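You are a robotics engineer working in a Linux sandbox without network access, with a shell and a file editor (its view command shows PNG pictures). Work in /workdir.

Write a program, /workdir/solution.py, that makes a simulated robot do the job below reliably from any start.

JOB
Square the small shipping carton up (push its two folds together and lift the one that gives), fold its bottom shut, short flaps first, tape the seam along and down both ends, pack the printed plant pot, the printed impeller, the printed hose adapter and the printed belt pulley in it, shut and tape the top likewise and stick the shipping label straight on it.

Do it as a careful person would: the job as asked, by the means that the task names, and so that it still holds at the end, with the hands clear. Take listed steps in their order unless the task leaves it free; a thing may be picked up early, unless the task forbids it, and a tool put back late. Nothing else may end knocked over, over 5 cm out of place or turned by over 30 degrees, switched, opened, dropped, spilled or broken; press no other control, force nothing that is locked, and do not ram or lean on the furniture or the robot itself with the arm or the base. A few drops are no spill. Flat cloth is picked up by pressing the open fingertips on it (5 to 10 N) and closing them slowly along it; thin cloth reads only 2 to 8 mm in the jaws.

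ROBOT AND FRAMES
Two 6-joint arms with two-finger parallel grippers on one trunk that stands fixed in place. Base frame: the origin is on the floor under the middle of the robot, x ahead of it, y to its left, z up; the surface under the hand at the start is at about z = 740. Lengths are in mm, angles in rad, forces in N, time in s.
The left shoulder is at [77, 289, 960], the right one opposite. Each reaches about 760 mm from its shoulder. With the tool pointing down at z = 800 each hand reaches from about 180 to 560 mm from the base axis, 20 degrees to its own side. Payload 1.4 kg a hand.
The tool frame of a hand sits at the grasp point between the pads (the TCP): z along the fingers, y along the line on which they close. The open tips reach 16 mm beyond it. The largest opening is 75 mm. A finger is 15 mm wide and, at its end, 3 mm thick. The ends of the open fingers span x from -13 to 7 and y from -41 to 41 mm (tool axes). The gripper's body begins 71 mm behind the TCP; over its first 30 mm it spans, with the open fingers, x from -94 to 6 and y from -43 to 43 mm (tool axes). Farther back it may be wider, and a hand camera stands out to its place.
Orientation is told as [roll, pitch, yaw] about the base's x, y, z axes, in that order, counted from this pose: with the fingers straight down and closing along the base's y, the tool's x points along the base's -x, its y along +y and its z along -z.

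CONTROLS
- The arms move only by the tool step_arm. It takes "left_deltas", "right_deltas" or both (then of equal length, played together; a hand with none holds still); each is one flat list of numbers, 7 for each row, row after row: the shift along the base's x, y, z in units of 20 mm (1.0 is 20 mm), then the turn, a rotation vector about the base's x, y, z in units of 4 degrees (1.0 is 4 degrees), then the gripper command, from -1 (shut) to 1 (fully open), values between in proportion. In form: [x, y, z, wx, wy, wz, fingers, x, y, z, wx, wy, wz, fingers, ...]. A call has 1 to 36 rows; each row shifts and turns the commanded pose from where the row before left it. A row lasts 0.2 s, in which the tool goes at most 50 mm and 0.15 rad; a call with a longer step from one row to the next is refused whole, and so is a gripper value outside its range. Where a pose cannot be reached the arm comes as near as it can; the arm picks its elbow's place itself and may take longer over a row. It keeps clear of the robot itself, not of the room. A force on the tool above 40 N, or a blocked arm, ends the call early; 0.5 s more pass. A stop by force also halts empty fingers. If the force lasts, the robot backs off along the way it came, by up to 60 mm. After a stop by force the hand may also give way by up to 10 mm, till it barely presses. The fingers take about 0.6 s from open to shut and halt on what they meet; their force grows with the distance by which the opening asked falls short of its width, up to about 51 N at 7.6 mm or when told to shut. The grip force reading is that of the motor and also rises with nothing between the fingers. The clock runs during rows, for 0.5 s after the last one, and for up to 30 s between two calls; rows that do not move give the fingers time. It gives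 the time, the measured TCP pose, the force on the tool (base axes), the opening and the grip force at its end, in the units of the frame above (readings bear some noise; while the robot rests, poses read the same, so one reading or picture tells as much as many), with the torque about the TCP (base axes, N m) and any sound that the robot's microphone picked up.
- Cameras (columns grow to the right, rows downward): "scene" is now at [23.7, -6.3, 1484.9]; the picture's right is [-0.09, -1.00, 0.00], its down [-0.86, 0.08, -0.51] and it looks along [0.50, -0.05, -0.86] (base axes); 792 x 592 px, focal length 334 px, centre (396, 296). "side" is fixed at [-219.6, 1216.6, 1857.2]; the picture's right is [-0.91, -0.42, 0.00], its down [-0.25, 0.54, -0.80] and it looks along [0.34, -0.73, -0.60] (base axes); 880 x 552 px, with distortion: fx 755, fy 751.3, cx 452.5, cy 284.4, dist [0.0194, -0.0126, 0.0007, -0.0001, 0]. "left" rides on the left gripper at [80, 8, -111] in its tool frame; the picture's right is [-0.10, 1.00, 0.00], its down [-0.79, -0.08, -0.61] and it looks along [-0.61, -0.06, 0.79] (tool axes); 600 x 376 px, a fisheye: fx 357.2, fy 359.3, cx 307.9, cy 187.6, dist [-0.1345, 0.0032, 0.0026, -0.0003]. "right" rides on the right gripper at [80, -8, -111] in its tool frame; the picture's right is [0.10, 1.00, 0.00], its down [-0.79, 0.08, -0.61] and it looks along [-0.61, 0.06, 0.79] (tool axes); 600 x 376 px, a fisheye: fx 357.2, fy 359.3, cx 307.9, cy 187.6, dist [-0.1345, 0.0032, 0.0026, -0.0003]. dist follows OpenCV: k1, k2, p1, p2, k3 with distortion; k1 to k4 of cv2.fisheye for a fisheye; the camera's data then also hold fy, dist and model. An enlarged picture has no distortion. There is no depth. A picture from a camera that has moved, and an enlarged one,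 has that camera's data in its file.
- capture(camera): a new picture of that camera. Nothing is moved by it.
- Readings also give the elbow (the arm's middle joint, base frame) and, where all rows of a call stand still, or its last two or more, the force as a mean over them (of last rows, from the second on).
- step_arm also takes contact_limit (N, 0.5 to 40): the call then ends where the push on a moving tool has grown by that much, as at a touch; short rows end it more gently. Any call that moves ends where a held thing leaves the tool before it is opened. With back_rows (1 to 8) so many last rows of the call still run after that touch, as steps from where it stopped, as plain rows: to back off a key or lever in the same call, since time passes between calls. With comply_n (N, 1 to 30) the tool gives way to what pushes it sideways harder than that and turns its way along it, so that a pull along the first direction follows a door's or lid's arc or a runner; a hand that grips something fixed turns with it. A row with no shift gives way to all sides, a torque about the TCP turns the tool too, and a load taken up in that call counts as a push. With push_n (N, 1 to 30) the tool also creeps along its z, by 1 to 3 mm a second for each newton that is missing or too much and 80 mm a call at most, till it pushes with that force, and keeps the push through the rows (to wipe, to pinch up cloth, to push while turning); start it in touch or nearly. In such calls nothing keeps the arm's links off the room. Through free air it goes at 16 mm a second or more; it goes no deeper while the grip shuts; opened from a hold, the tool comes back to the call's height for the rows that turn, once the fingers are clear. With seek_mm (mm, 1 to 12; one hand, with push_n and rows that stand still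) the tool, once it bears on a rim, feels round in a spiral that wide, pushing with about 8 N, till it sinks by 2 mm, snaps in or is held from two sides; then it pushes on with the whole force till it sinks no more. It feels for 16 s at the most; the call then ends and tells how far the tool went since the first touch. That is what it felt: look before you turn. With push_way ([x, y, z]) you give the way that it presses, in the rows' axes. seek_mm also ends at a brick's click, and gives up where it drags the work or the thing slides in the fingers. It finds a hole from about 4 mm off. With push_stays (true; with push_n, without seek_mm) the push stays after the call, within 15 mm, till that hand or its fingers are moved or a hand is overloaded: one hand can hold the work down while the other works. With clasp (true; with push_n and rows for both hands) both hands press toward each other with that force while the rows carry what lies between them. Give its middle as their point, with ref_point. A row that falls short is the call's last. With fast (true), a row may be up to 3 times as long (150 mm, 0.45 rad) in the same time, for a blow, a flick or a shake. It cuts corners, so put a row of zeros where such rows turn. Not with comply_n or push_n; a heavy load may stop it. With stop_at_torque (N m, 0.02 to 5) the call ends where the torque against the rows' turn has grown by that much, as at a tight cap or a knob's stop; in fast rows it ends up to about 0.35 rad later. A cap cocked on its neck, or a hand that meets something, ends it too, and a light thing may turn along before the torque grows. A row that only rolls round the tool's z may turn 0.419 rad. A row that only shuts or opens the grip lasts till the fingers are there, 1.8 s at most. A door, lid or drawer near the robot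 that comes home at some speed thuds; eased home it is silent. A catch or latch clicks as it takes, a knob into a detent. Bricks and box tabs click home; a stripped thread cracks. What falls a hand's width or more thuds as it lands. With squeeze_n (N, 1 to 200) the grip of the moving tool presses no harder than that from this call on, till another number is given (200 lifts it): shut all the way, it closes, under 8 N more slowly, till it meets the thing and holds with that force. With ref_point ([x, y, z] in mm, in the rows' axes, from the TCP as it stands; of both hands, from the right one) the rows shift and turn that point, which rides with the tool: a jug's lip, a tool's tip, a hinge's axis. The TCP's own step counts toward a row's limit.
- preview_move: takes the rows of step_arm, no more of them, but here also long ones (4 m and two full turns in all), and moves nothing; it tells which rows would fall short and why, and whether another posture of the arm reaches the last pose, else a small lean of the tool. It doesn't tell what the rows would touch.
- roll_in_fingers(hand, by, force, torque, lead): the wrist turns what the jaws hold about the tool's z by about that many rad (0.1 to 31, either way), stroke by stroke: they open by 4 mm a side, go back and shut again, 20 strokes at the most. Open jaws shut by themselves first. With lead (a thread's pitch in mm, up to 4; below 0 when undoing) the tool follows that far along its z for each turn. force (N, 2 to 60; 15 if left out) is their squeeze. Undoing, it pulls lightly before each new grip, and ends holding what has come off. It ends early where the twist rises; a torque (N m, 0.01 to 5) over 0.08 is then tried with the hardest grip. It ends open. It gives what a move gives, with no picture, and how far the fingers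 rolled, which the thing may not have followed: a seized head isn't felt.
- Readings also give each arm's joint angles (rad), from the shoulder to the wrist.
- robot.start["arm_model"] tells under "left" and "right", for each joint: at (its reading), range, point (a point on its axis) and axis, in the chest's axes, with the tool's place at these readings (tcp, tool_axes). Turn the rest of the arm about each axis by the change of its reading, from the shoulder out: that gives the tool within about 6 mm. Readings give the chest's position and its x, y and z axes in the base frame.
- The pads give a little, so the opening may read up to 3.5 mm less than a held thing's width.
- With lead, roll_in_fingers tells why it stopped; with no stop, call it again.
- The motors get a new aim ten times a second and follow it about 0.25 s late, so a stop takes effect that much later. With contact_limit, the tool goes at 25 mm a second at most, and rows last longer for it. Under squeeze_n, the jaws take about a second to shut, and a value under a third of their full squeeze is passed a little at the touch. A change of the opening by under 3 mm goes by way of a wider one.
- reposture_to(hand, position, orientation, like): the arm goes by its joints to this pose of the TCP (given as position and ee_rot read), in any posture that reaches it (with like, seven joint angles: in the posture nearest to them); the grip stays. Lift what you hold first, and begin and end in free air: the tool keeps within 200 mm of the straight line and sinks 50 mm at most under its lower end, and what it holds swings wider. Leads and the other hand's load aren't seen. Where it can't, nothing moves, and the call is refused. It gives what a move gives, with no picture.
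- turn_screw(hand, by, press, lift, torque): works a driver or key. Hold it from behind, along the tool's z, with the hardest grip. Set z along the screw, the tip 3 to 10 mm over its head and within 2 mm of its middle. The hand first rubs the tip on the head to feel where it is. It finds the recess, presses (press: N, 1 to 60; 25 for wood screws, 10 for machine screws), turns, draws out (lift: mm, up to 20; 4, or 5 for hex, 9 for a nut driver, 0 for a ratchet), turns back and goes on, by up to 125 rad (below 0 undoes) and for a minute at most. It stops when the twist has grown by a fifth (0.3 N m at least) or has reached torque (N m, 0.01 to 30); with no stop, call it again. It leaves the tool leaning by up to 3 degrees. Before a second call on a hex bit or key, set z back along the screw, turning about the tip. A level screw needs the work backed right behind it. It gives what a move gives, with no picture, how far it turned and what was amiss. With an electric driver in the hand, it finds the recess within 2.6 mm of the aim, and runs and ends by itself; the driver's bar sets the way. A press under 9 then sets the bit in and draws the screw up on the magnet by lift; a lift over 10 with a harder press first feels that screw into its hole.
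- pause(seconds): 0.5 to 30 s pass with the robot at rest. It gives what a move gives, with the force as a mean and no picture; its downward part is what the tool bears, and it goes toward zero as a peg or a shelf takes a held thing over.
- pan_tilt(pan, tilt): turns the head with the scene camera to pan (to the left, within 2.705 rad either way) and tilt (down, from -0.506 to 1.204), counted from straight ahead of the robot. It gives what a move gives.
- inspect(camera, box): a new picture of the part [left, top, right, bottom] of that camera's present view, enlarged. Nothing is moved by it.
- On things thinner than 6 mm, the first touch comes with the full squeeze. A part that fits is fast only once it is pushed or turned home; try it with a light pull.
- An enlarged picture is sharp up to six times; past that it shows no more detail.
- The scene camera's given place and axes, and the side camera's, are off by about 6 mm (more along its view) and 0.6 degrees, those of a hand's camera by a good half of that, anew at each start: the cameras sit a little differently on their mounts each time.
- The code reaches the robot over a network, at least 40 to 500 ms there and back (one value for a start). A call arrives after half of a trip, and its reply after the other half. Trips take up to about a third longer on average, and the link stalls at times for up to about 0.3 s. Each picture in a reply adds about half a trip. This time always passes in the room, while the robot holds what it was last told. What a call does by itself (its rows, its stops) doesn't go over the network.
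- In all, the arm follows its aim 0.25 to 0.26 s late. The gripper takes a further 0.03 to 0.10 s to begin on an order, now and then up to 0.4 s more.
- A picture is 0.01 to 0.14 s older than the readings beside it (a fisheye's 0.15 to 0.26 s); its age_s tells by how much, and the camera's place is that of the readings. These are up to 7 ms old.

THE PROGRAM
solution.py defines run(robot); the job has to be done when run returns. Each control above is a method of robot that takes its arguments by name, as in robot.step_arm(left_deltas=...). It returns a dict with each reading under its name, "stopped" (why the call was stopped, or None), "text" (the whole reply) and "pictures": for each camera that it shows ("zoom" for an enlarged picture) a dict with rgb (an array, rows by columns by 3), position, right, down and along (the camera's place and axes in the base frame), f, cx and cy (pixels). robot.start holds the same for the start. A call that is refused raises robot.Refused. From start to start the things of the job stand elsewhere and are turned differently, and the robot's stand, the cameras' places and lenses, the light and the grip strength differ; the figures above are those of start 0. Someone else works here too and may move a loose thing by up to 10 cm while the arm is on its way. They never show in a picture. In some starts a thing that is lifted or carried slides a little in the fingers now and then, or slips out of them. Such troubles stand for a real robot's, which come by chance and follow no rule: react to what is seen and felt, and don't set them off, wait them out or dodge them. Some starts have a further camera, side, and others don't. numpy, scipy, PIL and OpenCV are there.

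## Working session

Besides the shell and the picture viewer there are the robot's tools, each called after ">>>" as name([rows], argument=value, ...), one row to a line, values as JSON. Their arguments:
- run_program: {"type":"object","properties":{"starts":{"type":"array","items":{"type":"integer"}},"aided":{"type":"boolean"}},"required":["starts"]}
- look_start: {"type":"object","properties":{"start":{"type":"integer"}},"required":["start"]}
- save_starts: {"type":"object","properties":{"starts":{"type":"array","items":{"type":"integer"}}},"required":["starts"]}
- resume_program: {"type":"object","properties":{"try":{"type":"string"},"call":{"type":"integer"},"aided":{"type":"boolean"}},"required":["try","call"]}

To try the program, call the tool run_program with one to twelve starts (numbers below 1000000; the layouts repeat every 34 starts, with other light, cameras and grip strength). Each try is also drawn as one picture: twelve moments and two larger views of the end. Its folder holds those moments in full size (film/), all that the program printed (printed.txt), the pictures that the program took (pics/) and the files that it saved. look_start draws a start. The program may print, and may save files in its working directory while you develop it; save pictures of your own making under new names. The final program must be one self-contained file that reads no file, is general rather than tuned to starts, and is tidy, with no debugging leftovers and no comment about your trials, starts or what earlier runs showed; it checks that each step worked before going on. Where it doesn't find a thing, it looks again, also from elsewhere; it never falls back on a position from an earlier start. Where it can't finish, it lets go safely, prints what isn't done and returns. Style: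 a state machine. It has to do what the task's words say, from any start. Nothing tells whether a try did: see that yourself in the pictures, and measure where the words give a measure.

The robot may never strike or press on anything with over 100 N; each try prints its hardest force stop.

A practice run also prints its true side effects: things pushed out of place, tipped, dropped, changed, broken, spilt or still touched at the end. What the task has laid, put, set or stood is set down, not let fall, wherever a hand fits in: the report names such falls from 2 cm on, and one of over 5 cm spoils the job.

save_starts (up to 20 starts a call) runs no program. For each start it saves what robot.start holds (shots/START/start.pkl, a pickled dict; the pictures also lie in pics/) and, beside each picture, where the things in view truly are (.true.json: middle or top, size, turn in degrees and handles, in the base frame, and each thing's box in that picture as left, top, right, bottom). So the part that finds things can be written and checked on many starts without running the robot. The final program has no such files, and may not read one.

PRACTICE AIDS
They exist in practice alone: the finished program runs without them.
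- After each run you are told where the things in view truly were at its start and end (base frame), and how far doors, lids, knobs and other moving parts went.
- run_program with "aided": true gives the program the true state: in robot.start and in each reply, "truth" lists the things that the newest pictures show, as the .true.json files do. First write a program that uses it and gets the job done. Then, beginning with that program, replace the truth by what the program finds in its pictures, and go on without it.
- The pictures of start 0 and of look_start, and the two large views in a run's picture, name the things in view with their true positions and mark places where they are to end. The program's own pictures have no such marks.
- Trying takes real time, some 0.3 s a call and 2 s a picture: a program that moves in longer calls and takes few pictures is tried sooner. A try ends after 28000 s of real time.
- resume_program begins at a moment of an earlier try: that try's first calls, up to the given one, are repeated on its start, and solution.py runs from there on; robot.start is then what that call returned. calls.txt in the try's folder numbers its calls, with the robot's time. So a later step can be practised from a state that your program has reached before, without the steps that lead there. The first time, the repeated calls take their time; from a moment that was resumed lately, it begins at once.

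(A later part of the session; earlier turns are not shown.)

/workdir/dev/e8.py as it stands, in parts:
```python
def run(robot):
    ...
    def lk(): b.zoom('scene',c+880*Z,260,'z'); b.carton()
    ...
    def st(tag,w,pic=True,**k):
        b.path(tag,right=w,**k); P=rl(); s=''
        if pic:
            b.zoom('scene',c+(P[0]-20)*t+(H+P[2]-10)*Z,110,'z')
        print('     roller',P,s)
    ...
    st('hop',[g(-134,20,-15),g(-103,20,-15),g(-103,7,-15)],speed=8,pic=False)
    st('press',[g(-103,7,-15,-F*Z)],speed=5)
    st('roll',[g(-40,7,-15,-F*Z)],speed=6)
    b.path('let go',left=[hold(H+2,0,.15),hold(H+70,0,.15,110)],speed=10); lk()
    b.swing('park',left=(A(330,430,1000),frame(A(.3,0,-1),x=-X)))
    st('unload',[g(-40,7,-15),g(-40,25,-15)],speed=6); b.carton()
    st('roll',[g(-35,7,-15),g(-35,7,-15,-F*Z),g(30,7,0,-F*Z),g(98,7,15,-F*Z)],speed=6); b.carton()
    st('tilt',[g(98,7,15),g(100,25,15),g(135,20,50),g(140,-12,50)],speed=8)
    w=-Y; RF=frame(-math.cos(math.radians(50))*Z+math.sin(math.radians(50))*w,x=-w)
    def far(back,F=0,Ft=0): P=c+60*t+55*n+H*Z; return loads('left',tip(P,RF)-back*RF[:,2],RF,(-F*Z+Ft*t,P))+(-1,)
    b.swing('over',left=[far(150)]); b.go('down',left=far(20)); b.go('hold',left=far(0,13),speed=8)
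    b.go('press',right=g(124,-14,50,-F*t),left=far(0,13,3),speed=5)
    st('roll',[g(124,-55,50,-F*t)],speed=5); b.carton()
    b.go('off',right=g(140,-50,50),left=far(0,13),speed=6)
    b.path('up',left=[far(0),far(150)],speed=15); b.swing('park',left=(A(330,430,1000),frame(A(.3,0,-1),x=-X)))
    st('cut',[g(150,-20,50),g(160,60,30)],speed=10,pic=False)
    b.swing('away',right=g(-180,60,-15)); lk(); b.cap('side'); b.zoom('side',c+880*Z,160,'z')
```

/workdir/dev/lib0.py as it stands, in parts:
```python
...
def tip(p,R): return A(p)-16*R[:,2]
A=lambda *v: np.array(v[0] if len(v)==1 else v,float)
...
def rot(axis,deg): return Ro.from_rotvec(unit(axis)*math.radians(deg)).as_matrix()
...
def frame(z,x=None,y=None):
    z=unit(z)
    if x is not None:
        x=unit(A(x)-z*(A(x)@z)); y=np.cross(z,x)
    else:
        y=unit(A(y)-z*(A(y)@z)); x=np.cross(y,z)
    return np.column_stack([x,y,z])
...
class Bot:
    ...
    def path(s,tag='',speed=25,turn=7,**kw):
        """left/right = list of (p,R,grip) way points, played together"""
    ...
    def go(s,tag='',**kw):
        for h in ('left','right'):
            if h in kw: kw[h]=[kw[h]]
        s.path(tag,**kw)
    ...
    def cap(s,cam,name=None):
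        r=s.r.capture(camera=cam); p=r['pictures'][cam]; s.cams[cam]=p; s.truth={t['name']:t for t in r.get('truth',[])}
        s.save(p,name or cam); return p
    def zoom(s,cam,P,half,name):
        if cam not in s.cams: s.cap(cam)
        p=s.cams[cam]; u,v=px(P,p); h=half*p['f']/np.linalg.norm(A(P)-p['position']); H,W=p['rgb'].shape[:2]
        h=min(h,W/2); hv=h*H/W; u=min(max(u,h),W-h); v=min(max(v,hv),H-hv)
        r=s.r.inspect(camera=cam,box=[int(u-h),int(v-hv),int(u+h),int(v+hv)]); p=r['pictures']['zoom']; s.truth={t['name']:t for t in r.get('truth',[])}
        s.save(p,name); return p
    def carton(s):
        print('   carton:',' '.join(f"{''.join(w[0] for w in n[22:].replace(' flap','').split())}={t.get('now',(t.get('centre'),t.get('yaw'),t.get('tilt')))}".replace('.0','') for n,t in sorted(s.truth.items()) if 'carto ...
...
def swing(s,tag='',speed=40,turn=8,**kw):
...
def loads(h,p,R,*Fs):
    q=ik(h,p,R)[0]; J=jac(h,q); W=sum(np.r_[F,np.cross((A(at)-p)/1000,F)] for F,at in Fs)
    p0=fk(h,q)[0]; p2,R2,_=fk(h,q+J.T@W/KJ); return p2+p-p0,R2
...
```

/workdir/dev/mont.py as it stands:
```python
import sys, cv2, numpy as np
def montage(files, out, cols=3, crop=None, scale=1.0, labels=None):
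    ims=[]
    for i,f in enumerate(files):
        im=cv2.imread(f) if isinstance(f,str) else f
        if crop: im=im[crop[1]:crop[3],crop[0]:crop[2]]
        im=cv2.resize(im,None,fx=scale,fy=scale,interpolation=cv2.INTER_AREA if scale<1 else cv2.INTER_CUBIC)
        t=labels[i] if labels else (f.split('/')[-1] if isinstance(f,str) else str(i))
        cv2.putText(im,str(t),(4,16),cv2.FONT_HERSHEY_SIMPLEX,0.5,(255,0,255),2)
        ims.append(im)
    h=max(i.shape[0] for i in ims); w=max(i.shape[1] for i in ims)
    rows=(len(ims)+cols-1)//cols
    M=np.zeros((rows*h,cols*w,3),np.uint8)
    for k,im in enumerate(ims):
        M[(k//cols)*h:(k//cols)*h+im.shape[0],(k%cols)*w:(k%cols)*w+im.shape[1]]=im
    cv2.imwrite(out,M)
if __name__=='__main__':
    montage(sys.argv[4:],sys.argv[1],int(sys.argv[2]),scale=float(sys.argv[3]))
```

View /workdir/view/a.png

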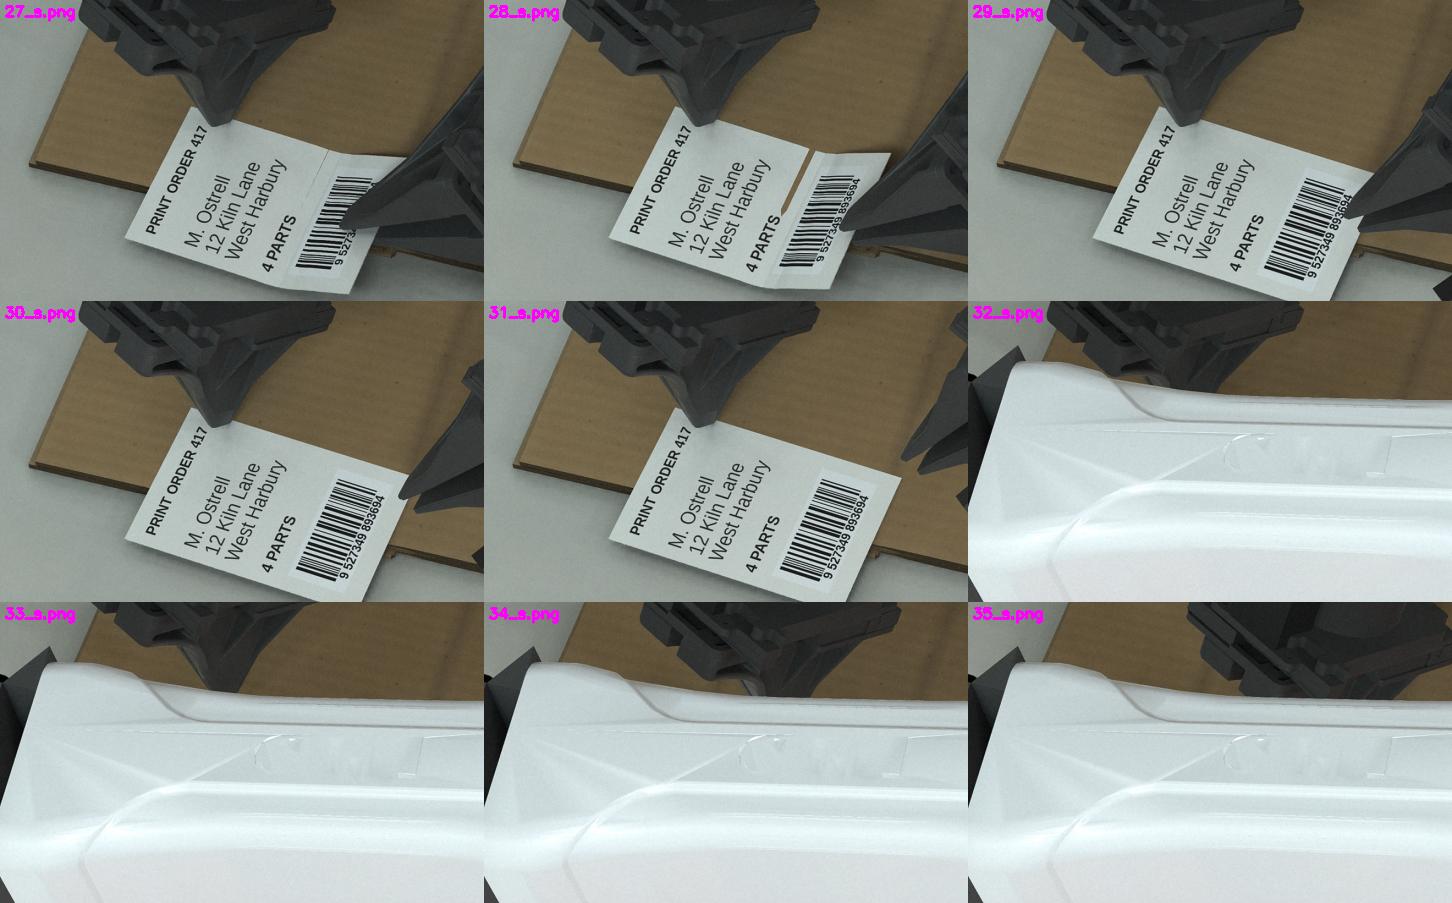

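```bash
cd /workdir && python3 - <<'EOF'
s=open('dev/e8.py').read()
i=s.index("    w=-Y; RF=frame(")
s=s[:i]+'''    w=rot(Z,-85)@X; RF=frame(-math.cos(math.radians(55))*Z+math.sin(math.radians(55))*w,x=-w)
    def far(back,F=0,Ft=0): P=c+55*t+58*n+H*Z; return loads('left',tip(P,RF)-back*RF[:,2],RF,(-F*Z+Ft*t,P))+(-1,)
    st('tilt',[g(140,-12,60)],speed=8,pic=False)
    b.swing('over',left=[far(150)]); b.go('down',left=far(20)); b.go('hold',left=far(0,10),speed=8)
    b.go('press',right=g(124,-14,60,-F*t),left=far(0,10,3),speed=5)
    st('roll',[g(124,-55,60,-F*t)],speed=5); b.carton()
    b.go('off',right=g(140,-50,60),left=far(0,10),speed=6)
    b.path('up',left=[far(0),far(150)],speed=15); b.swing('park',left=(A(330,430,1000),frame(A(.3,0,-1),x=-X)))
    st('cut',[g(150,-20,50),g(160,60,30)],speed=10,pic=False)
    b.swing('away',right=g(-180,60,-15)); lk(); b.cap('side'); b.zoom('side',c+880*Z,160,'z')
'''
open('dev/e8.py','w').write(s)
EOF
./mk e8 031 148
```

```text
('031_start8',148)
22:20:13
==== live from call 148
     roller [142.6   2.6  -6.3] 
#149 [327] tilt 
     roller [141.3  -1.1  -7.6] 
#150 [330] over 
   GAP (19, 3, 19, 5, 6)
#151 [332] down 
   GAP (3, 4, 18, 8, 9)
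#152 [335] hold 
   GAP (6, 4, 18, 0, 12)
#153 [338] press 
   GAP (10, 18, 40, 8, 9)
#154 [340] roll 
     roller [ 70.9 -32.8 -36.3] 
   GAP (9, 20, 39, 3, 10)
#156 [343] off 
   GAP (13, 22, 39, 0, 15)
#157 [347] up 
     roller [165.5   9.6  72.4] 
#160 [358] away 

last: #160 [358] away | r 583,-291,1171 e 3,4,
```

>>> resume_program(try="031_start8", call=148, aided=true)

```text
start 8: the program ran to its end; ended at 338 s after 4 calls; force stops 0; side effects: order box back bottom is still touched; order gun is still touched; picture: runs/039_start8/film.png
truly, at the start (base frame, mm): small shipping carton middle [424.0, -26.0, 742.0], turned -79.0 degrees; printed plant pot middle [364.0, 359.0, 764.0], turned -7.0 degrees; small shipping carton inside top [380.0, -34.0, 818.0], turned -79.0 degrees; printed impeller middle [611.0, 130.0, 753.0], turned 91.0 degrees; printed hose adapter middle [311.0, -262.0, 759.0], turned 70.0 degrees; printed belt pulley middle [319.0, -412.0, 751.0], turned -21.0 degrees; shipping label middle [567.0, 278.0, 815.0], turned -43.0 degrees; small shipping carton back bottom flap middle [365.0, -190.0, 751.0], turned to 0.0 degrees (shut 90.0, open 0.0); cooling duct middle [355.0, 482.0, 750.0], turned -90.0 degrees; steel thumb nut middle [350.0, 600.0, 749.0], turned -90.0 degrees; small shipping carton back wall middle [452.0, -173.0, 751.0], turned to 178.0 degrees (shut 90.0, open 0.0); silicone heater cover middle [440.0, 470.0, 751.0], turned -90.0 degrees; small shipping carton front bottom flap middle [337.0, -43.0, 742.0], turned to 0.0 degrees (shut 90.0, open 0.0); small shipping carton left bottom flap middle [334.0, -7.0, 748.0], turned to 0.0 degrees (shut 90.0, open 0.0); clogged nozzle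 middle [520.0, 484.0, 764.0], turned -90.0 degrees; small shipping carton back top flap middle [539.0, -157.0, 751.0], turned to 0.0 degrees (shut 90.0, open 0.0)
truly, at the end (base frame, mm): small shipping carton middle [385.0, -108.0, 866.0], turned -60.0 degrees; printed plant pot middle [364.0, 359.0, 764.0], turned -7.0 degrees; small shipping carton inside top [452.0, -70.0, 911.0], turned -60.0 degrees; printed impeller middle [611.0, 130.0, 753.0], turned 91.0 degrees; printed hose adapter middle [311.0, -262.0, 759.0], turned 70.0 degrees; printed belt pulley middle [319.0, -412.0, 751.0], turned -21.0 degrees; shipping label middle [567.0, 278.0, 815.0], turned -43.0 degrees; red tape gun middle [334.0, 136.0, 1020.0], turned -60.0 degrees; small shipping carton left bottom flap middle [415.0, -8.0, 907.0], turned to 99.1 degrees (shut 90.0, open 0.0); small shipping carton back bottom flap middle [487.0, -54.0, 917.0], turned to 90.6 degrees (shut 90.0, open 0.0); small shipping carton left wall middle [397.0, 25.0, 866.0], turned to 88.6 degrees (shut 90.0, open 0.0); small shipping carton back wall middle [520.0, -35.0, 866.0], turned to 91.4 degrees (shut 90.0, open 0.0); small shipping carton front bottom flap middle [418.0, -89.0, 917.0], turned to 90.7 degrees (shut 90.0, open 0.0); small shipping carton left top flap middle [397.0, 25.0, 782.0], turned to -0.0 degrees (shut 90.0, open 0.0); small shipping carton right bottom flap middle [490.0, -135.0, 909.0], turned to 96.8 degrees (shut 90.0, open 0.0); small shipping carton back top flap middle [520.0, -35.0, 778.0], turned to 0.0 degrees (shut 90.0, open 0.0)
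truly, parts that move: small shipping carton back bottom flap turns from 90 (shut) to 0 (open) degrees: 0 at the start, 0 to 90.6 on the way, 90.6 at the end; small shipping carton back wall turns from 90 (shut) to 0 (open) degrees: 178 at the start, 91.4 to 178 on the way, 91.4 at the end; small shipping carton front bottom flap turns from 90 (shut) to 0 (open) degrees: 0 at the start, 0 to 90.9 on the way, 90.7 at the end; small shipping carton left bottom flap turns from 90 (shut) to 0 (open) degrees: 0 at the start, 0 to 103.3 on the way, 99.1 at the end; small shipping carton back top flap turns from 90 (shut) to 0 (open) degrees: 0 at the start, -1.1 to 0.1 on the way, 0 at the end; small shipping carton left wall turns from 90 (shut) to 0 (open) degrees: 88.5 at the start, 88.5 to 88.6 on the way, 88.6 at the end; small shipping carton left top flap turns from 90 (shut) to 0 (open) degrees: -0 at the start, -0 to -0 on the way, -0 at the end; small shipping carton right bottom flap turns from 90 (shut) to 0 (open) degrees: 96.8 at the start, 96.8 to 96.8 on the way, 96.8 at the end
```

```bash
cd /workdir && ./lg 60 | cut -c1-200; d=$(ls -d runs/* | tail -1); python3 dev/mont.py view/a.png 2 0.7 $(ls $d/[0-9]*.png | tail -4)
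```

```text
runs/039_start8 22:23:00
==== live from call 148
     roller [142.6   2.6  -6.3] 
#149 [330] tilt | r 315,173,1034 e 4,2,-27 r -2,2,1 F -1,-10,-4 w21.9 
     roller [139.    0.8 -10.3] 
#150 [333] over | l 462,143,1016 e 0,2,-1 r 0,0,1 F -9,-1,-4 w0.0 
   GAP (21, 22, 39, 5, 6)
#151 [335] down | l 473,36,946 e 1,1,4 r 0,0,0 F -2,1,1 w0.0 
   GAP (9, 22, 45, 8, 9)
#152 [338] hold | l 471,25,935 e 22,-18,60 r -9,-9,-2 F 0,1,8 w0.0 
     ! left hand out of reach, approached as far as the arm can: row 8 (row 8: the arm would meet the other arm; short by 5.0 mm and 0.017 rad)
ABORTED
```

View /workdir/view/a.png

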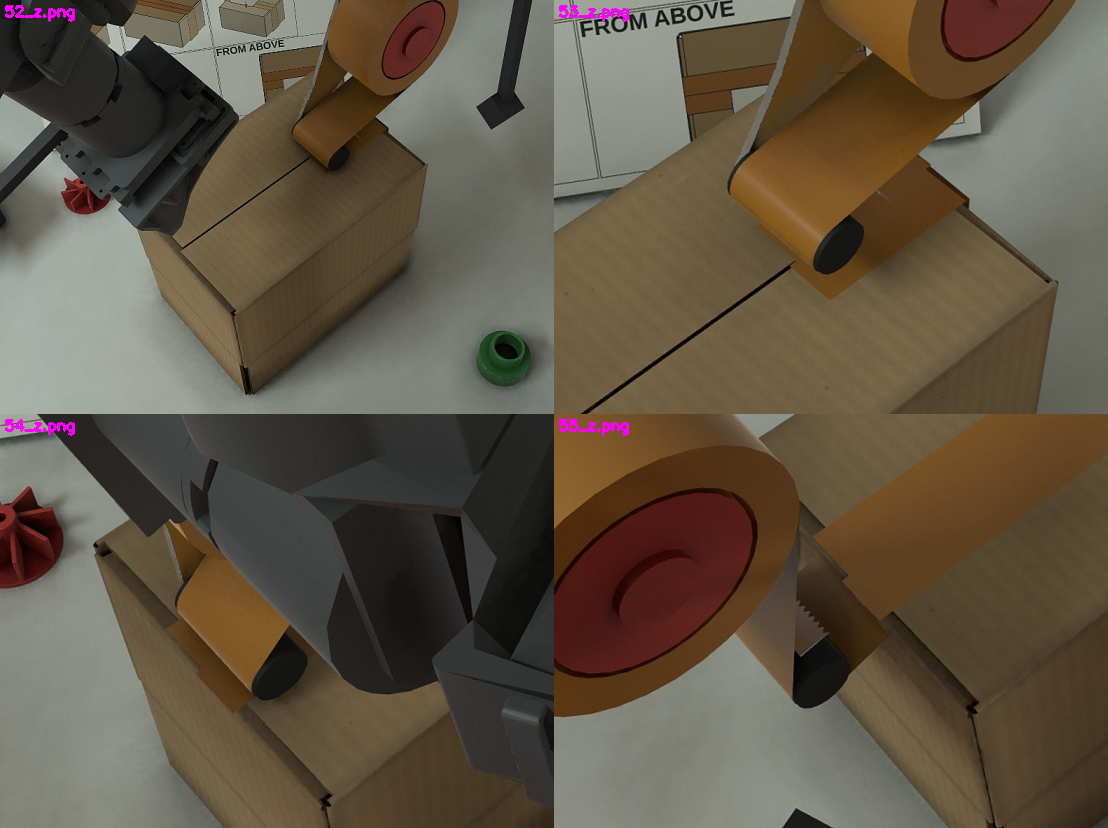

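```bash
cd /workdir && ls -d runs/0[01]* | tr '\n' ' '; sed -n 1,30p dev/e2.py | cut -c1-170; for r in 003 004 005 006; do echo == $r; cat runs/$r*/printed.txt runs/$r*/log.txt 2>/dev/null | grep -i -e "carton:" -e "wall" | cut -c1-150 | head -8; done; grep -h "carton:" runs/017*/log.txt | tr ' ' '\n' | grep -e '^lb=' | tr '\n' ' '; echo; grep -h "carton:" runs/017*/log.txt | tr ' ' '\n' | grep -e '^[lb]w=' | tr '\n' ' ' | cut -c1-400
```

```text
runs/003_start9 runs/004_start9 runs/005_start9 runs/006_start8 runs/007_start8 runs/008_start8 runs/009_start8 runs/010_start8 runs/011_start8 runs/012_start8 runs/013_start8 runs/014_start8 runs/015_start8 runs/016_start8 runs/017_start8 runs/018_start8 runs/019_start8 def run(robot):
    b=Bot(robot)
    b.go('away',left=(A(300,300,960),DOWN),right=(A(300,-300,960),DOWN))
    b.cap('scene'); t=b.truth['small shipping carton']
    c=A(t['centre'][0],t['centre'][1],0); u=rot(Z,t['yaw'])@X; v=np.cross(Z,u); M=np.column_stack([u,v,Z])
    P=lambda a,z,d=0: c+a*u+d*v+z*Z
    RL=frame(.5*v+.15*u-.85*Z,x=-u); RR=frame(.1*v-.3*u-.9*Z,x=-v)
    def L(a,z,d,F=(0,0,0)): return loaded('left',tip(P(a,z,d),RL),RL,A(F),P(a,z,d))
    def Rr(a,z,d,F=(0,0,0)): return loaded('right',tip(P(a,z,d),RR),RR,A(F),P(a,z,d))
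    def look(): b.zoom('scene',P(30,800),300,'z'); b.carton()
    b.go('over',left=L(20,860,-150)+(-1,),right=Rr(280,860,-30)+(-1,))
    b.go('down',left=L(20,760,-150),right=Rr(280,760,-30))
    b.go('touch',left=L(20,734,-145),right=Rr(275,735,-30),speed=8)
    zl=tips(b,'left')[2]; zr=tips(b,'right')[2]; print(zl,zr)
    b.go('up',left=L(20,zl+6,-145),right=Rr(275,zr+2,-30),speed=8)
    b.go('in',left=L(20,zl+6,-117),speed=5)
    b.go('pin',left=L(20,zl+3,-116,-10*Z),speed=5)
    b.go('push',right=Rr(262,zr+2,-25,-3*u),speed=5)
    def arc(a):
        r=math.radians(a); off=min(20,a*.5)
        return Rr(112+(150-off)*math.cos(r),743+(150-off)*math.sin(r),-25,-2*u)
    b.path('arc',right=[arc(a) for a in (5,10,20,35,50,70,90)],speed=8); look()
    RR=frame(.1*v-.55*u-.8*Z,x=-v)
    for top in (110,125,140,150):
        b.path('arc',right=[arc(a) for a in range(90,top+1,10)]+[arc(top)],speed=10); look()
        b.path('back',right=[arc(a) for a in range(top-10,30 if top<130 else 50,-15)],speed=15); look()
        b.path('arc',right=[arc(a) for a in (60,75,90)],speed=15)
    b.path('off',left=[L(20,790,-150),(A(300,300,960),DOWN)],right=[Rr(200,930,-50),Rr(200,950,-150)])
    b.cap('scene'); b.carton(); t=b.truth['small shipping carton']
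    c=A(t['centre'][0],t['centre'][1],0); u=rot(Z,t['yaw'])@X; v=np.cross(Z,u)
== 003
[{"name": "small shipping carton", "centre": [380.0, 35.0, 742.0], "size": [220.0, 101.0, 4.0], "yaw": -90.0, "tilt": 0, "foot_top_z": [740.0, 743.0]}
[{"name": "small shipping carton", "centre": [380.0, 35.0, 742.0], "size": [220.0, 101.0, 4.0], "yaw": -90.0, "tilt": 0, "foot_top_z": [740.0, 743.0]}
{'stopped': None, 'text': 'right hand would fall short: row 1 (row 1: joint 4 at its end (1 is at the shoulder); short by 358.0 mm and 0.0 rad; no cle
== 004
wall 3.6115167140960693
wall 8.138568878173828
wall 12.625808477401733
== 005
   carton: body=([380.0, 35.0, 742.0], -90.0, 0) back B=0.0 back T=0.0 back wall=178.0 front B=0.0 left B=0.0 left T=0.0 left wall=2.0
   carton: body=([380.0, 35.0, 742.0], -90.0, 0) back B=0.0 back T=0.0 back wall=178.0 front B=0.0 front T=0.0 left B=0.0 left T=0.0 left wall=2.0
   carton: body=([380.0, 35.0, 742.0], -90.0, 0) back B=0.0 back T=0.0 back wall=178.0 front B=0.0 front T=0.0 left B=0.0 left T=0.0 left wall=2.0
   carton: body=([380.0, 37.0, 742.0], -90.0, 0) back B=0.0 back T=0.0 back wall=178.0 front B=0.0 front T=0.0 left B=0.0 left T=0.0 left wall=2.0
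   carton: body=([380.0, 37.0, 742.0], -90.0, 0) back B=0.0 back T=0.0 back wall=178.0 front B=0.0 front T=0.0 left B=0.0 left T=0.0 left wall=2.0
   carton: body=([380.0, 37.0, 742.0], -90.0, 0) back B=0.0 back T=0.0 back wall=178.0 front B=0.0 front T=0.0 left B=0.0 left T=0.0 left wall=2.0
   carton: body=([380.0, 37.0, 742.0], -90.0, 0) back B=0.0 back T=0.0 back wall=178.0 front B=0.0 front T=0.0 left B=0.0 left T=0.0 left wall=2.0
   carton: body=([380.0, 37.0, 742.0], -90.0, 0) back B=0.0 back T=0.0 back wall=178.0 front B=0.0 front T=0.0 left B=0.0 left T=0.0 left wall=2.0
== 006
   carton: =([424, -25, 742], -79, 0) bb=0 bt=0 bw=178 fb=0 ft=0 lb=0 lt=0 lw=2
   carton: =([424, -24, 743], -79, 1) bb=0 bt=0 bw=178 fb=0 ft=0 lb=0 lt=0 lw=2
   carton: =([424, -24, 746], -79, 2) bb=0 bt=0 bw=178 fb=-0 ft=-0 lb=0 lt=0 lw=2
   carton: =([424, -24, 751], -79, 5) bb=0 bt=0 bw=178 fb=-0 ft=-0 lb=0 lt=0 lw=2
   carton: =([424, -22, 760], -79, 10) bb=0 bt=0 bw=178 fb=-0 ft=-0 lb=0 lt=0 lw=2
   carton: =([425, -20, 769], -78, 14) bb=0 bt=0 bw=178 fb=-0 ft=-0 lb=0 lt=0 lw=2
   carton: =([430, -9, 777], -78, 19) bb=0 bt=0 bw=178 fb=-0 ft=-0 lb=0 lt=0 lw=2
   carton: =([435, -1, 782], -77, 21) bb=0 bt=0 bw=178 fb=-0 ft=-0 lb=0 lt=0 lw=2
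lb=-0 lb=-0 lb=-0 lb=-0 lb=-0 lb=-0 lb=-0 lb=-0 lb=-0 lb=-0 lb=-0 lb=-0 lb=-0 lb=-0 lb=-0 lb=49.4 lb=23.1 lb=77.6 lb=38.8 lb=113.7 lb=59.6 lb=143.9 lb=76.6 lb=146.9 lb=147.5 lb=89.6 lb=172 lb=97.4 lb=97.4 lb=97.4 lb=97.4 lb=97.3 lb=97.3 lb=97.3 
bw=96.1 lw=83.9 bw=74.3 lw=105.7 bw=133.9 lw=46.1 bw=58.7 bw=117.7 lw=62.3 bw=45 bw=98.3 lw=81.7 bw=45 bw=91.5 lw=88.5 bw=91.4 lw=88.6 bw=90.8 lw=89.2 bw=93.1 lw=86.9 bw=92.3 lw=87.7 bw=92.5 lw=87.6 bw=92.1 lw=87.9 bw=92.5 lw=87.5 bw=92.5 lw=87.5 bw=92.5 lw=87.5 bw=92.6 lw=87.4 bw=92.6 lw=87.4 bw=92.6 lw=87.4 bw=92.6 lw=87.4 bw=92.6 lw=87.4 bw=92.5 lw=87.4 bw=92.6 lw=87.4 bw=92.6 lw=87.4 bw=92.6 l
```

```bash
cd /workdir; ls; ls dev; wc -l dev/lib0.py dev/e7.py dev/e8.py dev/l1.py dev/harness.py dev/dry.py; cat mk; cat dev/lib0.py
```

```text
dev
lg
lt
mk
pics
runs
shots
solution.py
src
start0
view
dry.py
e1.py
e2.py
e3.py
e4.py
e5.py
e6.py
e7.py
e8.py
e8base.py
harness.py
kin0.py
l1.py
lib0.py
mont.py
ortho.py
prev.py
prev2.py
s_clasp.py
s_far.py
s_far2.py
s_gun.py
s_pinch.py
survey.py
t_kin.py
tab.py
truth0.py
  183 dev/lib0.py
  134 dev/e7.py
  166 dev/e8.py
   39 dev/l1.py
   37 dev/harness.py
   46 dev/dry.py
  605 total
#!/bin/bash
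# mk experiment [try call]
cd /workdir
if [ -n "$2" ]; then R="('$(basename $(ls -d runs/$2*))',$3)"; else R=None; fi
(cat dev/lib0.py dev/$1.py; echo "RESUME=$R"; cat dev/harness.py) > solution.py; echo $R; date +%T; [ -z "$NODRY" ] && python3 dev/dry.py 8
import numpy as np, json, time, math, os
import cv2
from scipy.spatial.transform import Rotation as Ro
np.set_printoptions(precision=1,suppress=True,linewidth=170)
import builtins
def print(*a):
    with open('log.txt','a') as f: builtins.print(*a,file=f)
def tip(p,R): return A(p)-16*R[:,2]
A=lambda *v: np.array(v[0] if len(v)==1 else v,float)
def unit(v): v=A(v); return v/np.linalg.norm(v)
def rot(axis,deg): return Ro.from_rotvec(unit(axis)*math.radians(deg)).as_matrix()
X,Y,Z=np.eye(3)
DOWN=np.diag([-1.,1,-1])
def frame(z,x=None,y=None):
    z=unit(z)
    if x is not None:
        x=unit(A(x)-z*(A(x)@z)); y=np.cross(z,x)
    else:
        y=unit(A(y)-z*(A(y)@z)); x=np.cross(y,z)
    return np.column_stack([x,y,z])
QLO=A(-2.583,-1.536,0.035,-1.536,0.035,-2.059); QHI=A(3.019,2.059,3.054,1.536,3.107,2.059)
L1=264.; L2=math.hypot(245,60); A2=math.atan2(60,245)
def ik(hand,p,R):
    s=1 if hand=='left' else -1
    w=p-166.3*R[:,2]-44*R[:,0]-A(60,300*s,960)
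    az=math.atan2(w[1],w[0]); e=A(math.cos(az),math.sin(az),0); n=A(-e[1],e[0],0)
    z=R[:,2]; th=math.asin(max(-1,min(1,z@n))); pit=math.atan2(-z[2],z@e)
    if pit<-math.pi/2: pit+=2*math.pi
    r=w@e-20-74*math.cos(pit); h=w[2]+74*math.sin(pit); D=math.hypot(r,h)
    c=(D*D-L1*L1-L2*L2)/(2*L1*L2); b=math.acos(max(-1,min(1,c)))
    q2=math.atan2(r,h)-math.atan2(L2*math.sin(b),L1+L2*math.cos(b))
    q3=b+A2
    q4=pit-(q2+q3-math.pi/2)
    x0=-(math.sin(pit)*e+math.cos(pit)*Z); y0=np.cross(z,x0)
    roll=math.atan2(R[:,0]@y0,R[:,0]@x0)
    return A(-s*az,q2,q3,q4,math.pi/2+s*th,-s*roll), L1+L2-D
def fk(hand,q):
    s=1 if hand=='left' else -1
    R=rot(Z,math.degrees(-s*q[0])); p=A(60,300*s,960)+R@A(20,0,0); pts=[p]
    R=R@rot(Y,math.degrees(q[1])); p=p+R@A(0,0,264); pts.append(p)
    R=R@rot(Y,math.degrees(q[2])-90); p=p+R@A(245,0,60); pts.append(p)
    R=R@rot(Y,math.degrees(q[3])); p=p+R@A(74,0,0); pts.append(p)
    R=R@rot(Z,s*(math.degrees(q[4])-90))@rot(X,-s*math.degrees(q[5]))
    return p+R@A(166.3,0,-44), R@np.array([[0,0,1.],[0,1,0],[-1,0,0]]), pts
def margin(hand,p,R):
    q,slack=ik(hand,p,R)
    return min((q-QLO).min(),(QHI-q).min(),slack/200)
def px(P,p):
    d=A(P)-p['position']; x,y,z=d@p['right'],d@p['down'],d@p['along']
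    if p.get('model')=='fisheye':
        r=np.hypot(x,y); th=np.arctan2(r,z); k=p['dist']
        td=th*(1+k[0]*th**2+k[1]*th**4+k[2]*th**6+k[3]*th**8)
        return np.stack([p['cx']+p['f']*td*x/r,p['cy']+p['fy']*td*y/r],-1)
    return np.stack([p['cx']+p['f']*x/z,p['cy']+p.get('fy',p['f'])*y/z],-1)
def ray(uv,p):
    return unit(p['along']+(uv[0]-p['cx'])/p['f']*p['right']+(uv[1]-p['cy'])/p.get('fy',p['f'])*p['down'])
def onz(uv,p,z):
    d=ray(uv,p); return p['position']+d*(z-p['position'][2])/d[2]
class Bot:
    def __init__(s,robot):
        s.r=robot; s.last=robot.start; s.n=0; s.cams=dict(robot.start.get('pictures',{}))
        s.cmd={h:s.pose(h) for h in ('left','right')}
        s.g={h:s.last[h+'_gripper_width']/37.5-1 for h in ('left','right')}
    def pose(s,h):
        return A(s.last[h+'_position']),Ro.from_euler('xyz',s.last[h+'_ee_rot']).as_matrix()@DOWN
    def log(s,tag='',only=None):
        o=f"#{s.r.n} [{s.last['time_s']:.0f}] {tag}"
        for h in ('left','right'):
            if only and h not in only: continue
            p,R=s.pose(h); cp,cR=s.cmd[h]; I=lambda v:','.join('%d'%round(x) for x in v)
            o+=f" | {h[0]} {I(p)} e {I(p-cp)} r {I(np.degrees(Ro.from_matrix(R@cR.T).as_rotvec()))} F {I(s.last[h+'_wrist_force'])} w{s.last[h+'_gripper_width']:.1f}"
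        print(o, 'STOP '+str(s.last['stopped']) if s.last['stopped'] else '')
        for l in s.last['text'].split('\n'):
            k=l.split(':')[0]
            if l and not any(k.endswith(e) for e in ('time_s','_position','_ee_rot','_wrist_force','_torque','_width','_finger_force','angles','_elbow','chest position','chest axes','tilt','mean force','so far',"tool's z of")): print('     !',l)
    def path(s,tag='',speed=25,turn=7,**kw):
        """left/right = list of (p,R,grip) way points, played together"""
        way={h:kw.pop(h) for h in ('left','right') if h in kw}
        K=len(next(iter(way.values()))); rows={h:[] for h in way}; cur={h:s.cmd[h] for h in way}; g=dict(s.g)
        for k in range(K):
            n=1; d={}
            for h in way:
                w=way[h][k]; p=cur[h][0] if w[0] is None else A(w[0]); R=cur[h][1] if w[1] is None else w[1]
                d[h]=(p-cur[h][0],np.degrees(Ro.from_matrix(R@cur[h][1].T).as_rotvec())); cur[h]=(p,R)
                if len(w)>2 and w[2] is not None: g[h]=w[2]
                n=max(n,math.ceil(np.linalg.norm(d[h][0])/speed),math.ceil(np.linalg.norm(d[h][1])/turn))
                m=margin(h,p,R)
                if m<0.01: print('   LOW MARGIN',h,p,round(m,3),np.degrees(ik(h,p,R)[0]))
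            for h in way: rows[h]+=[[*(d[h][0]/n/20),*(d[h][1]/n/4),float(np.clip(g[h],-1,1))]]*n
        N=len(rows[h])
        if not s.r._old:
            P={k:s.pose(k) for k in s.cmd}; worst=(999,)
            for i in range(N):
                for k in way: r=A(rows[k][i]); P[k]=(P[k][0]+20*r[:3],Ro.from_rotvec(np.radians(4*r[3:6])).as_matrix()@P[k][1])
                worst=min(worst,gap(spheres('left',*P['left']),spheres('right',*P['right'],getattr(s,'G',None)))+(i,N))
            if worst[0]<25: print('   GAP',worst)
        for i in range(0,N,36):
            s.last=s.r.step_arm(**{h+'_deltas':[float(v) for r in rows[h][i:i+36] for v in r] for h in way},**kw)
            if s.last['stopped']: break
        for h in way: s.cmd[h]=cur[h]
        s.g=g; s.log(tag,way)
        if 'out of reach' in s.last['text'] and 'live' in open('log.txt').read()+('' if RESUME else 'live'): raise SystemExit
        if s.last['stopped'] or 'out of reach' in s.last['text']:
            for h in way: s.cmd[h]=s.pose(h)
            if s.last['stopped'] and 'contact_limit' not in kw and not s.r._old: raise SystemExit
    def go(s,tag='',**kw):
        for h in ('left','right'):
            if h in kw: kw[h]=[kw[h]]
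        s.path(tag,**kw)
    def save(s,p,name):
        s.n+=1
        cv2.imwrite(f'{s.n:02d}_{name}.png',p['rgb'][...,::-1])
        json.dump({k:(v.tolist() if hasattr(v,'tolist') else v) for k,v in p.items() if k!='rgb'},open(f'{s.n:02d}_{name}.json','w'))
    def cap(s,cam,name=None):
        r=s.r.capture(camera=cam); p=r['pictures'][cam]; s.cams[cam]=p; s.truth={t['name']:t for t in r.get('truth',[])}
        s.save(p,name or cam); return p
    def zoom(s,cam,P,half,name):
        if cam not in s.cams: s.cap(cam)
        p=s.cams[cam]; u,v=px(P,p); h=half*p['f']/np.linalg.norm(A(P)-p['position']); H,W=p['rgb'].shape[:2]
        h=min(h,W/2); hv=h*H/W; u=min(max(u,h),W-h); v=min(max(v,hv),H-hv)
        r=s.r.inspect(camera=cam,box=[int(u-h),int(v-hv),int(u+h),int(v+hv)]); p=r['pictures']['zoom']; s.truth={t['name']:t for t in r.get('truth',[])}
        s.save(p,name); return p
    def carton(s):
        print('   carton:',' '.join(f"{''.join(w[0] for w in n[22:].replace(' flap','').split())}={t.get('now',(t.get('centre'),t.get('yaw'),t.get('tilt')))}".replace('.0','') for n,t in sorted(s.truth.items()) if 'carton' in n and 'inside' not in n))
def jac(hand,q):
    p,R,_=fk(hand,q); J=np.zeros((6,6))
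    for i in range(6):
        d=np.zeros(6); d[i]=1e-5; p2,R2,_=fk(hand,q+d)
        J[:3,i]=(p2-p)/1e-2; J[3:,i]=Ro.from_matrix(R2@R.T).as_rotvec()/1e-5
    return J
KJ=A(80,80,80,10,10,10)
def loaded(h,p,R,F,at=None):
    """commanded pose with which the tool at (p,R) exerts F at point at"""
    q=ik(h,p,R)[0]; J=jac(h,q); T=np.cross((A(at)-p)/1000,F) if at is not None else np.zeros(3)
    p2,R2,_=fk(h,q+J.T@np.r_[F,T]/KJ); return p2,R2
def tips(b,h):
    p,R=b.pose(h); return p+16*R[:,2]
def jway(h,a,b_,n):
    qa,qb=[np.clip(ik(h,*w[:2])[0],QLO,QHI) for w in (a,b_)]; out=[]
    ea,eb=a[0]-fk(h,qa)[0],b_[0]-fk(h,qb)[0]
    for s in np.arange(1,n+1)/n:
        p,R,_=fk(h,qa+(qb-qa)*s); out.append((p+ea+(eb-ea)*s,R)+tuple(b_[2:]))
    out[-1]=b_; return out
def swing(s,tag='',speed=40,turn=8,**kw):
    way={h:kw.pop(h) for h in ('left','right') if h in kw}
    way={h:w if isinstance(w,list) else [w] for h,w in way.items()}; cur=dict(s.cmd); out={h:[] for h in way}
    for k in range(len(next(iter(way.values())))):
        n=1
        for h in way:
            w=[cur[h]]+jway(h,cur[h],way[h][k],12)
            n=max(n,max(np.linalg.norm(a[0]-c[0]) for a,c in zip(w,w[1:]))*12/speed,max(np.degrees(Ro.from_matrix(a[1]@c[1].T).magnitude()) for a,c in zip(w,w[1:]))*12/turn)
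        for h in way: out[h]+=jway(h,cur[h],way[h][k],math.ceil(n*1.05)); cur[h]=way[h][k]
    s.path(tag,speed=speed,turn=turn,**out,**kw)
Bot.swing=swing
def seq(l): return {h:[w[h] for w in l] for h in l[0]}
def loads(h,p,R,*Fs):
    q=ik(h,p,R)[0]; J=jac(h,q); W=sum(np.r_[F,np.cross((A(at)-p)/1000,F)] for F,at in Fs)
    p0=fk(h,q)[0]; p2,R2,_=fk(h,q+J.T@W/KJ); return p2+p-p0,R2
def compl(h,p,R,at):
    J=jac(h,ik(h,p,R)[0]); r=(A(at)-p)/1000
    Jp=J[:3]+np.cross(J[3:].T,r).T
    return Jp@np.diag(1/KJ)@Jp.T*1000
def force(b,h,at=None):
    """force that the tool exerts, from how far the joints are off their command"""
    p,R=b.pose(h); q=ik(h,p,R)[0]; qc=ik(h,*b.cmd[h])[0]; at=p+16*R[:,2] if at is None else at
    J=jac(h,q); Jp=J[:3]+np.cross(J[3:].T,(A(at)-p)/1000).T; w=A(1,.6,.6,4,4,4)
    return np.linalg.lstsq(Jp.T*w[:,None],KJ*(qc-q)*w,rcond=None)[0]
def box(b):
    T=b.truth; N='small shipping carton'; t=T[N]; u=rot(Z,t['yaw'])@X; v=np.cross(Z,u); c=A(*t['centre'][:2],0)
    i=A(*T[N+' inside']['top'][:2],0); sg=np.sign((i-c)@v)
    return c+77*sg*v,u,v
def chain(a,b,r,n): return [(*(A(a)+(A(b)-A(a))*k),r) for k in np.linspace(0,1,n)]
HAND=A(chain((-44,0,-166),(-44,0,-105),32,3)+[(x,y,-86,24) for x in (-75,-44,-12) for y in (-24,24)]+chain((10,0,-110),(62,0,-112),10,4)+[(80,0,-113,22)]
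  +[(-10,0,-45,22),(-45,0,-48,20),(-8,0,-18,15),(0,0,6,9)])
GUN=A(chain((-140,-17,0),(-30,-17,0),19,6)+[(35+26*math.cos(a),8+26*math.sin(a),0,36) for a in np.arange(6)*1.047]+[(100,-20,0,30),(138,-45,-14,18),(138,-45,14,18)])
def spheres(h,p,R,G=None):
    q=ik(h,p,R)[0]; _,_,(j2,j3,j4,j5)=fk(h,q); s=1 if h=='left' else -1
    e=rot(Z,math.degrees(-s*q[0])); F=e@rot(Y,math.degrees(q[1]+q[2])-90); W=F@rot(Y,math.degrees(q[3]))
    S=chain(j2,j3,42,6)+chain(j3+F@A(50,0,60),j4,38,6)+[(*((j4+j5)/2),42),(*j5,40),(*(j5+50*W[:,2]),36)]
    L=HAND if G is None else np.vstack([HAND,np.c_[(GUN[:,:3]-G[0])@G[1],GUN[:,3]]])
    return np.vstack([A(S),np.c_[p+L[:,:3]@R.T,L[:,3]]])
def gap(a,b):
    D=np.linalg.norm(a[:,None,:3]-b[None,:,:3],axis=2)-a[:,None,3]-b[None,:,3]; i,j=np.unravel_index(D.argmin(),D.shape); return round(D.min()),int(i),int(j)
```

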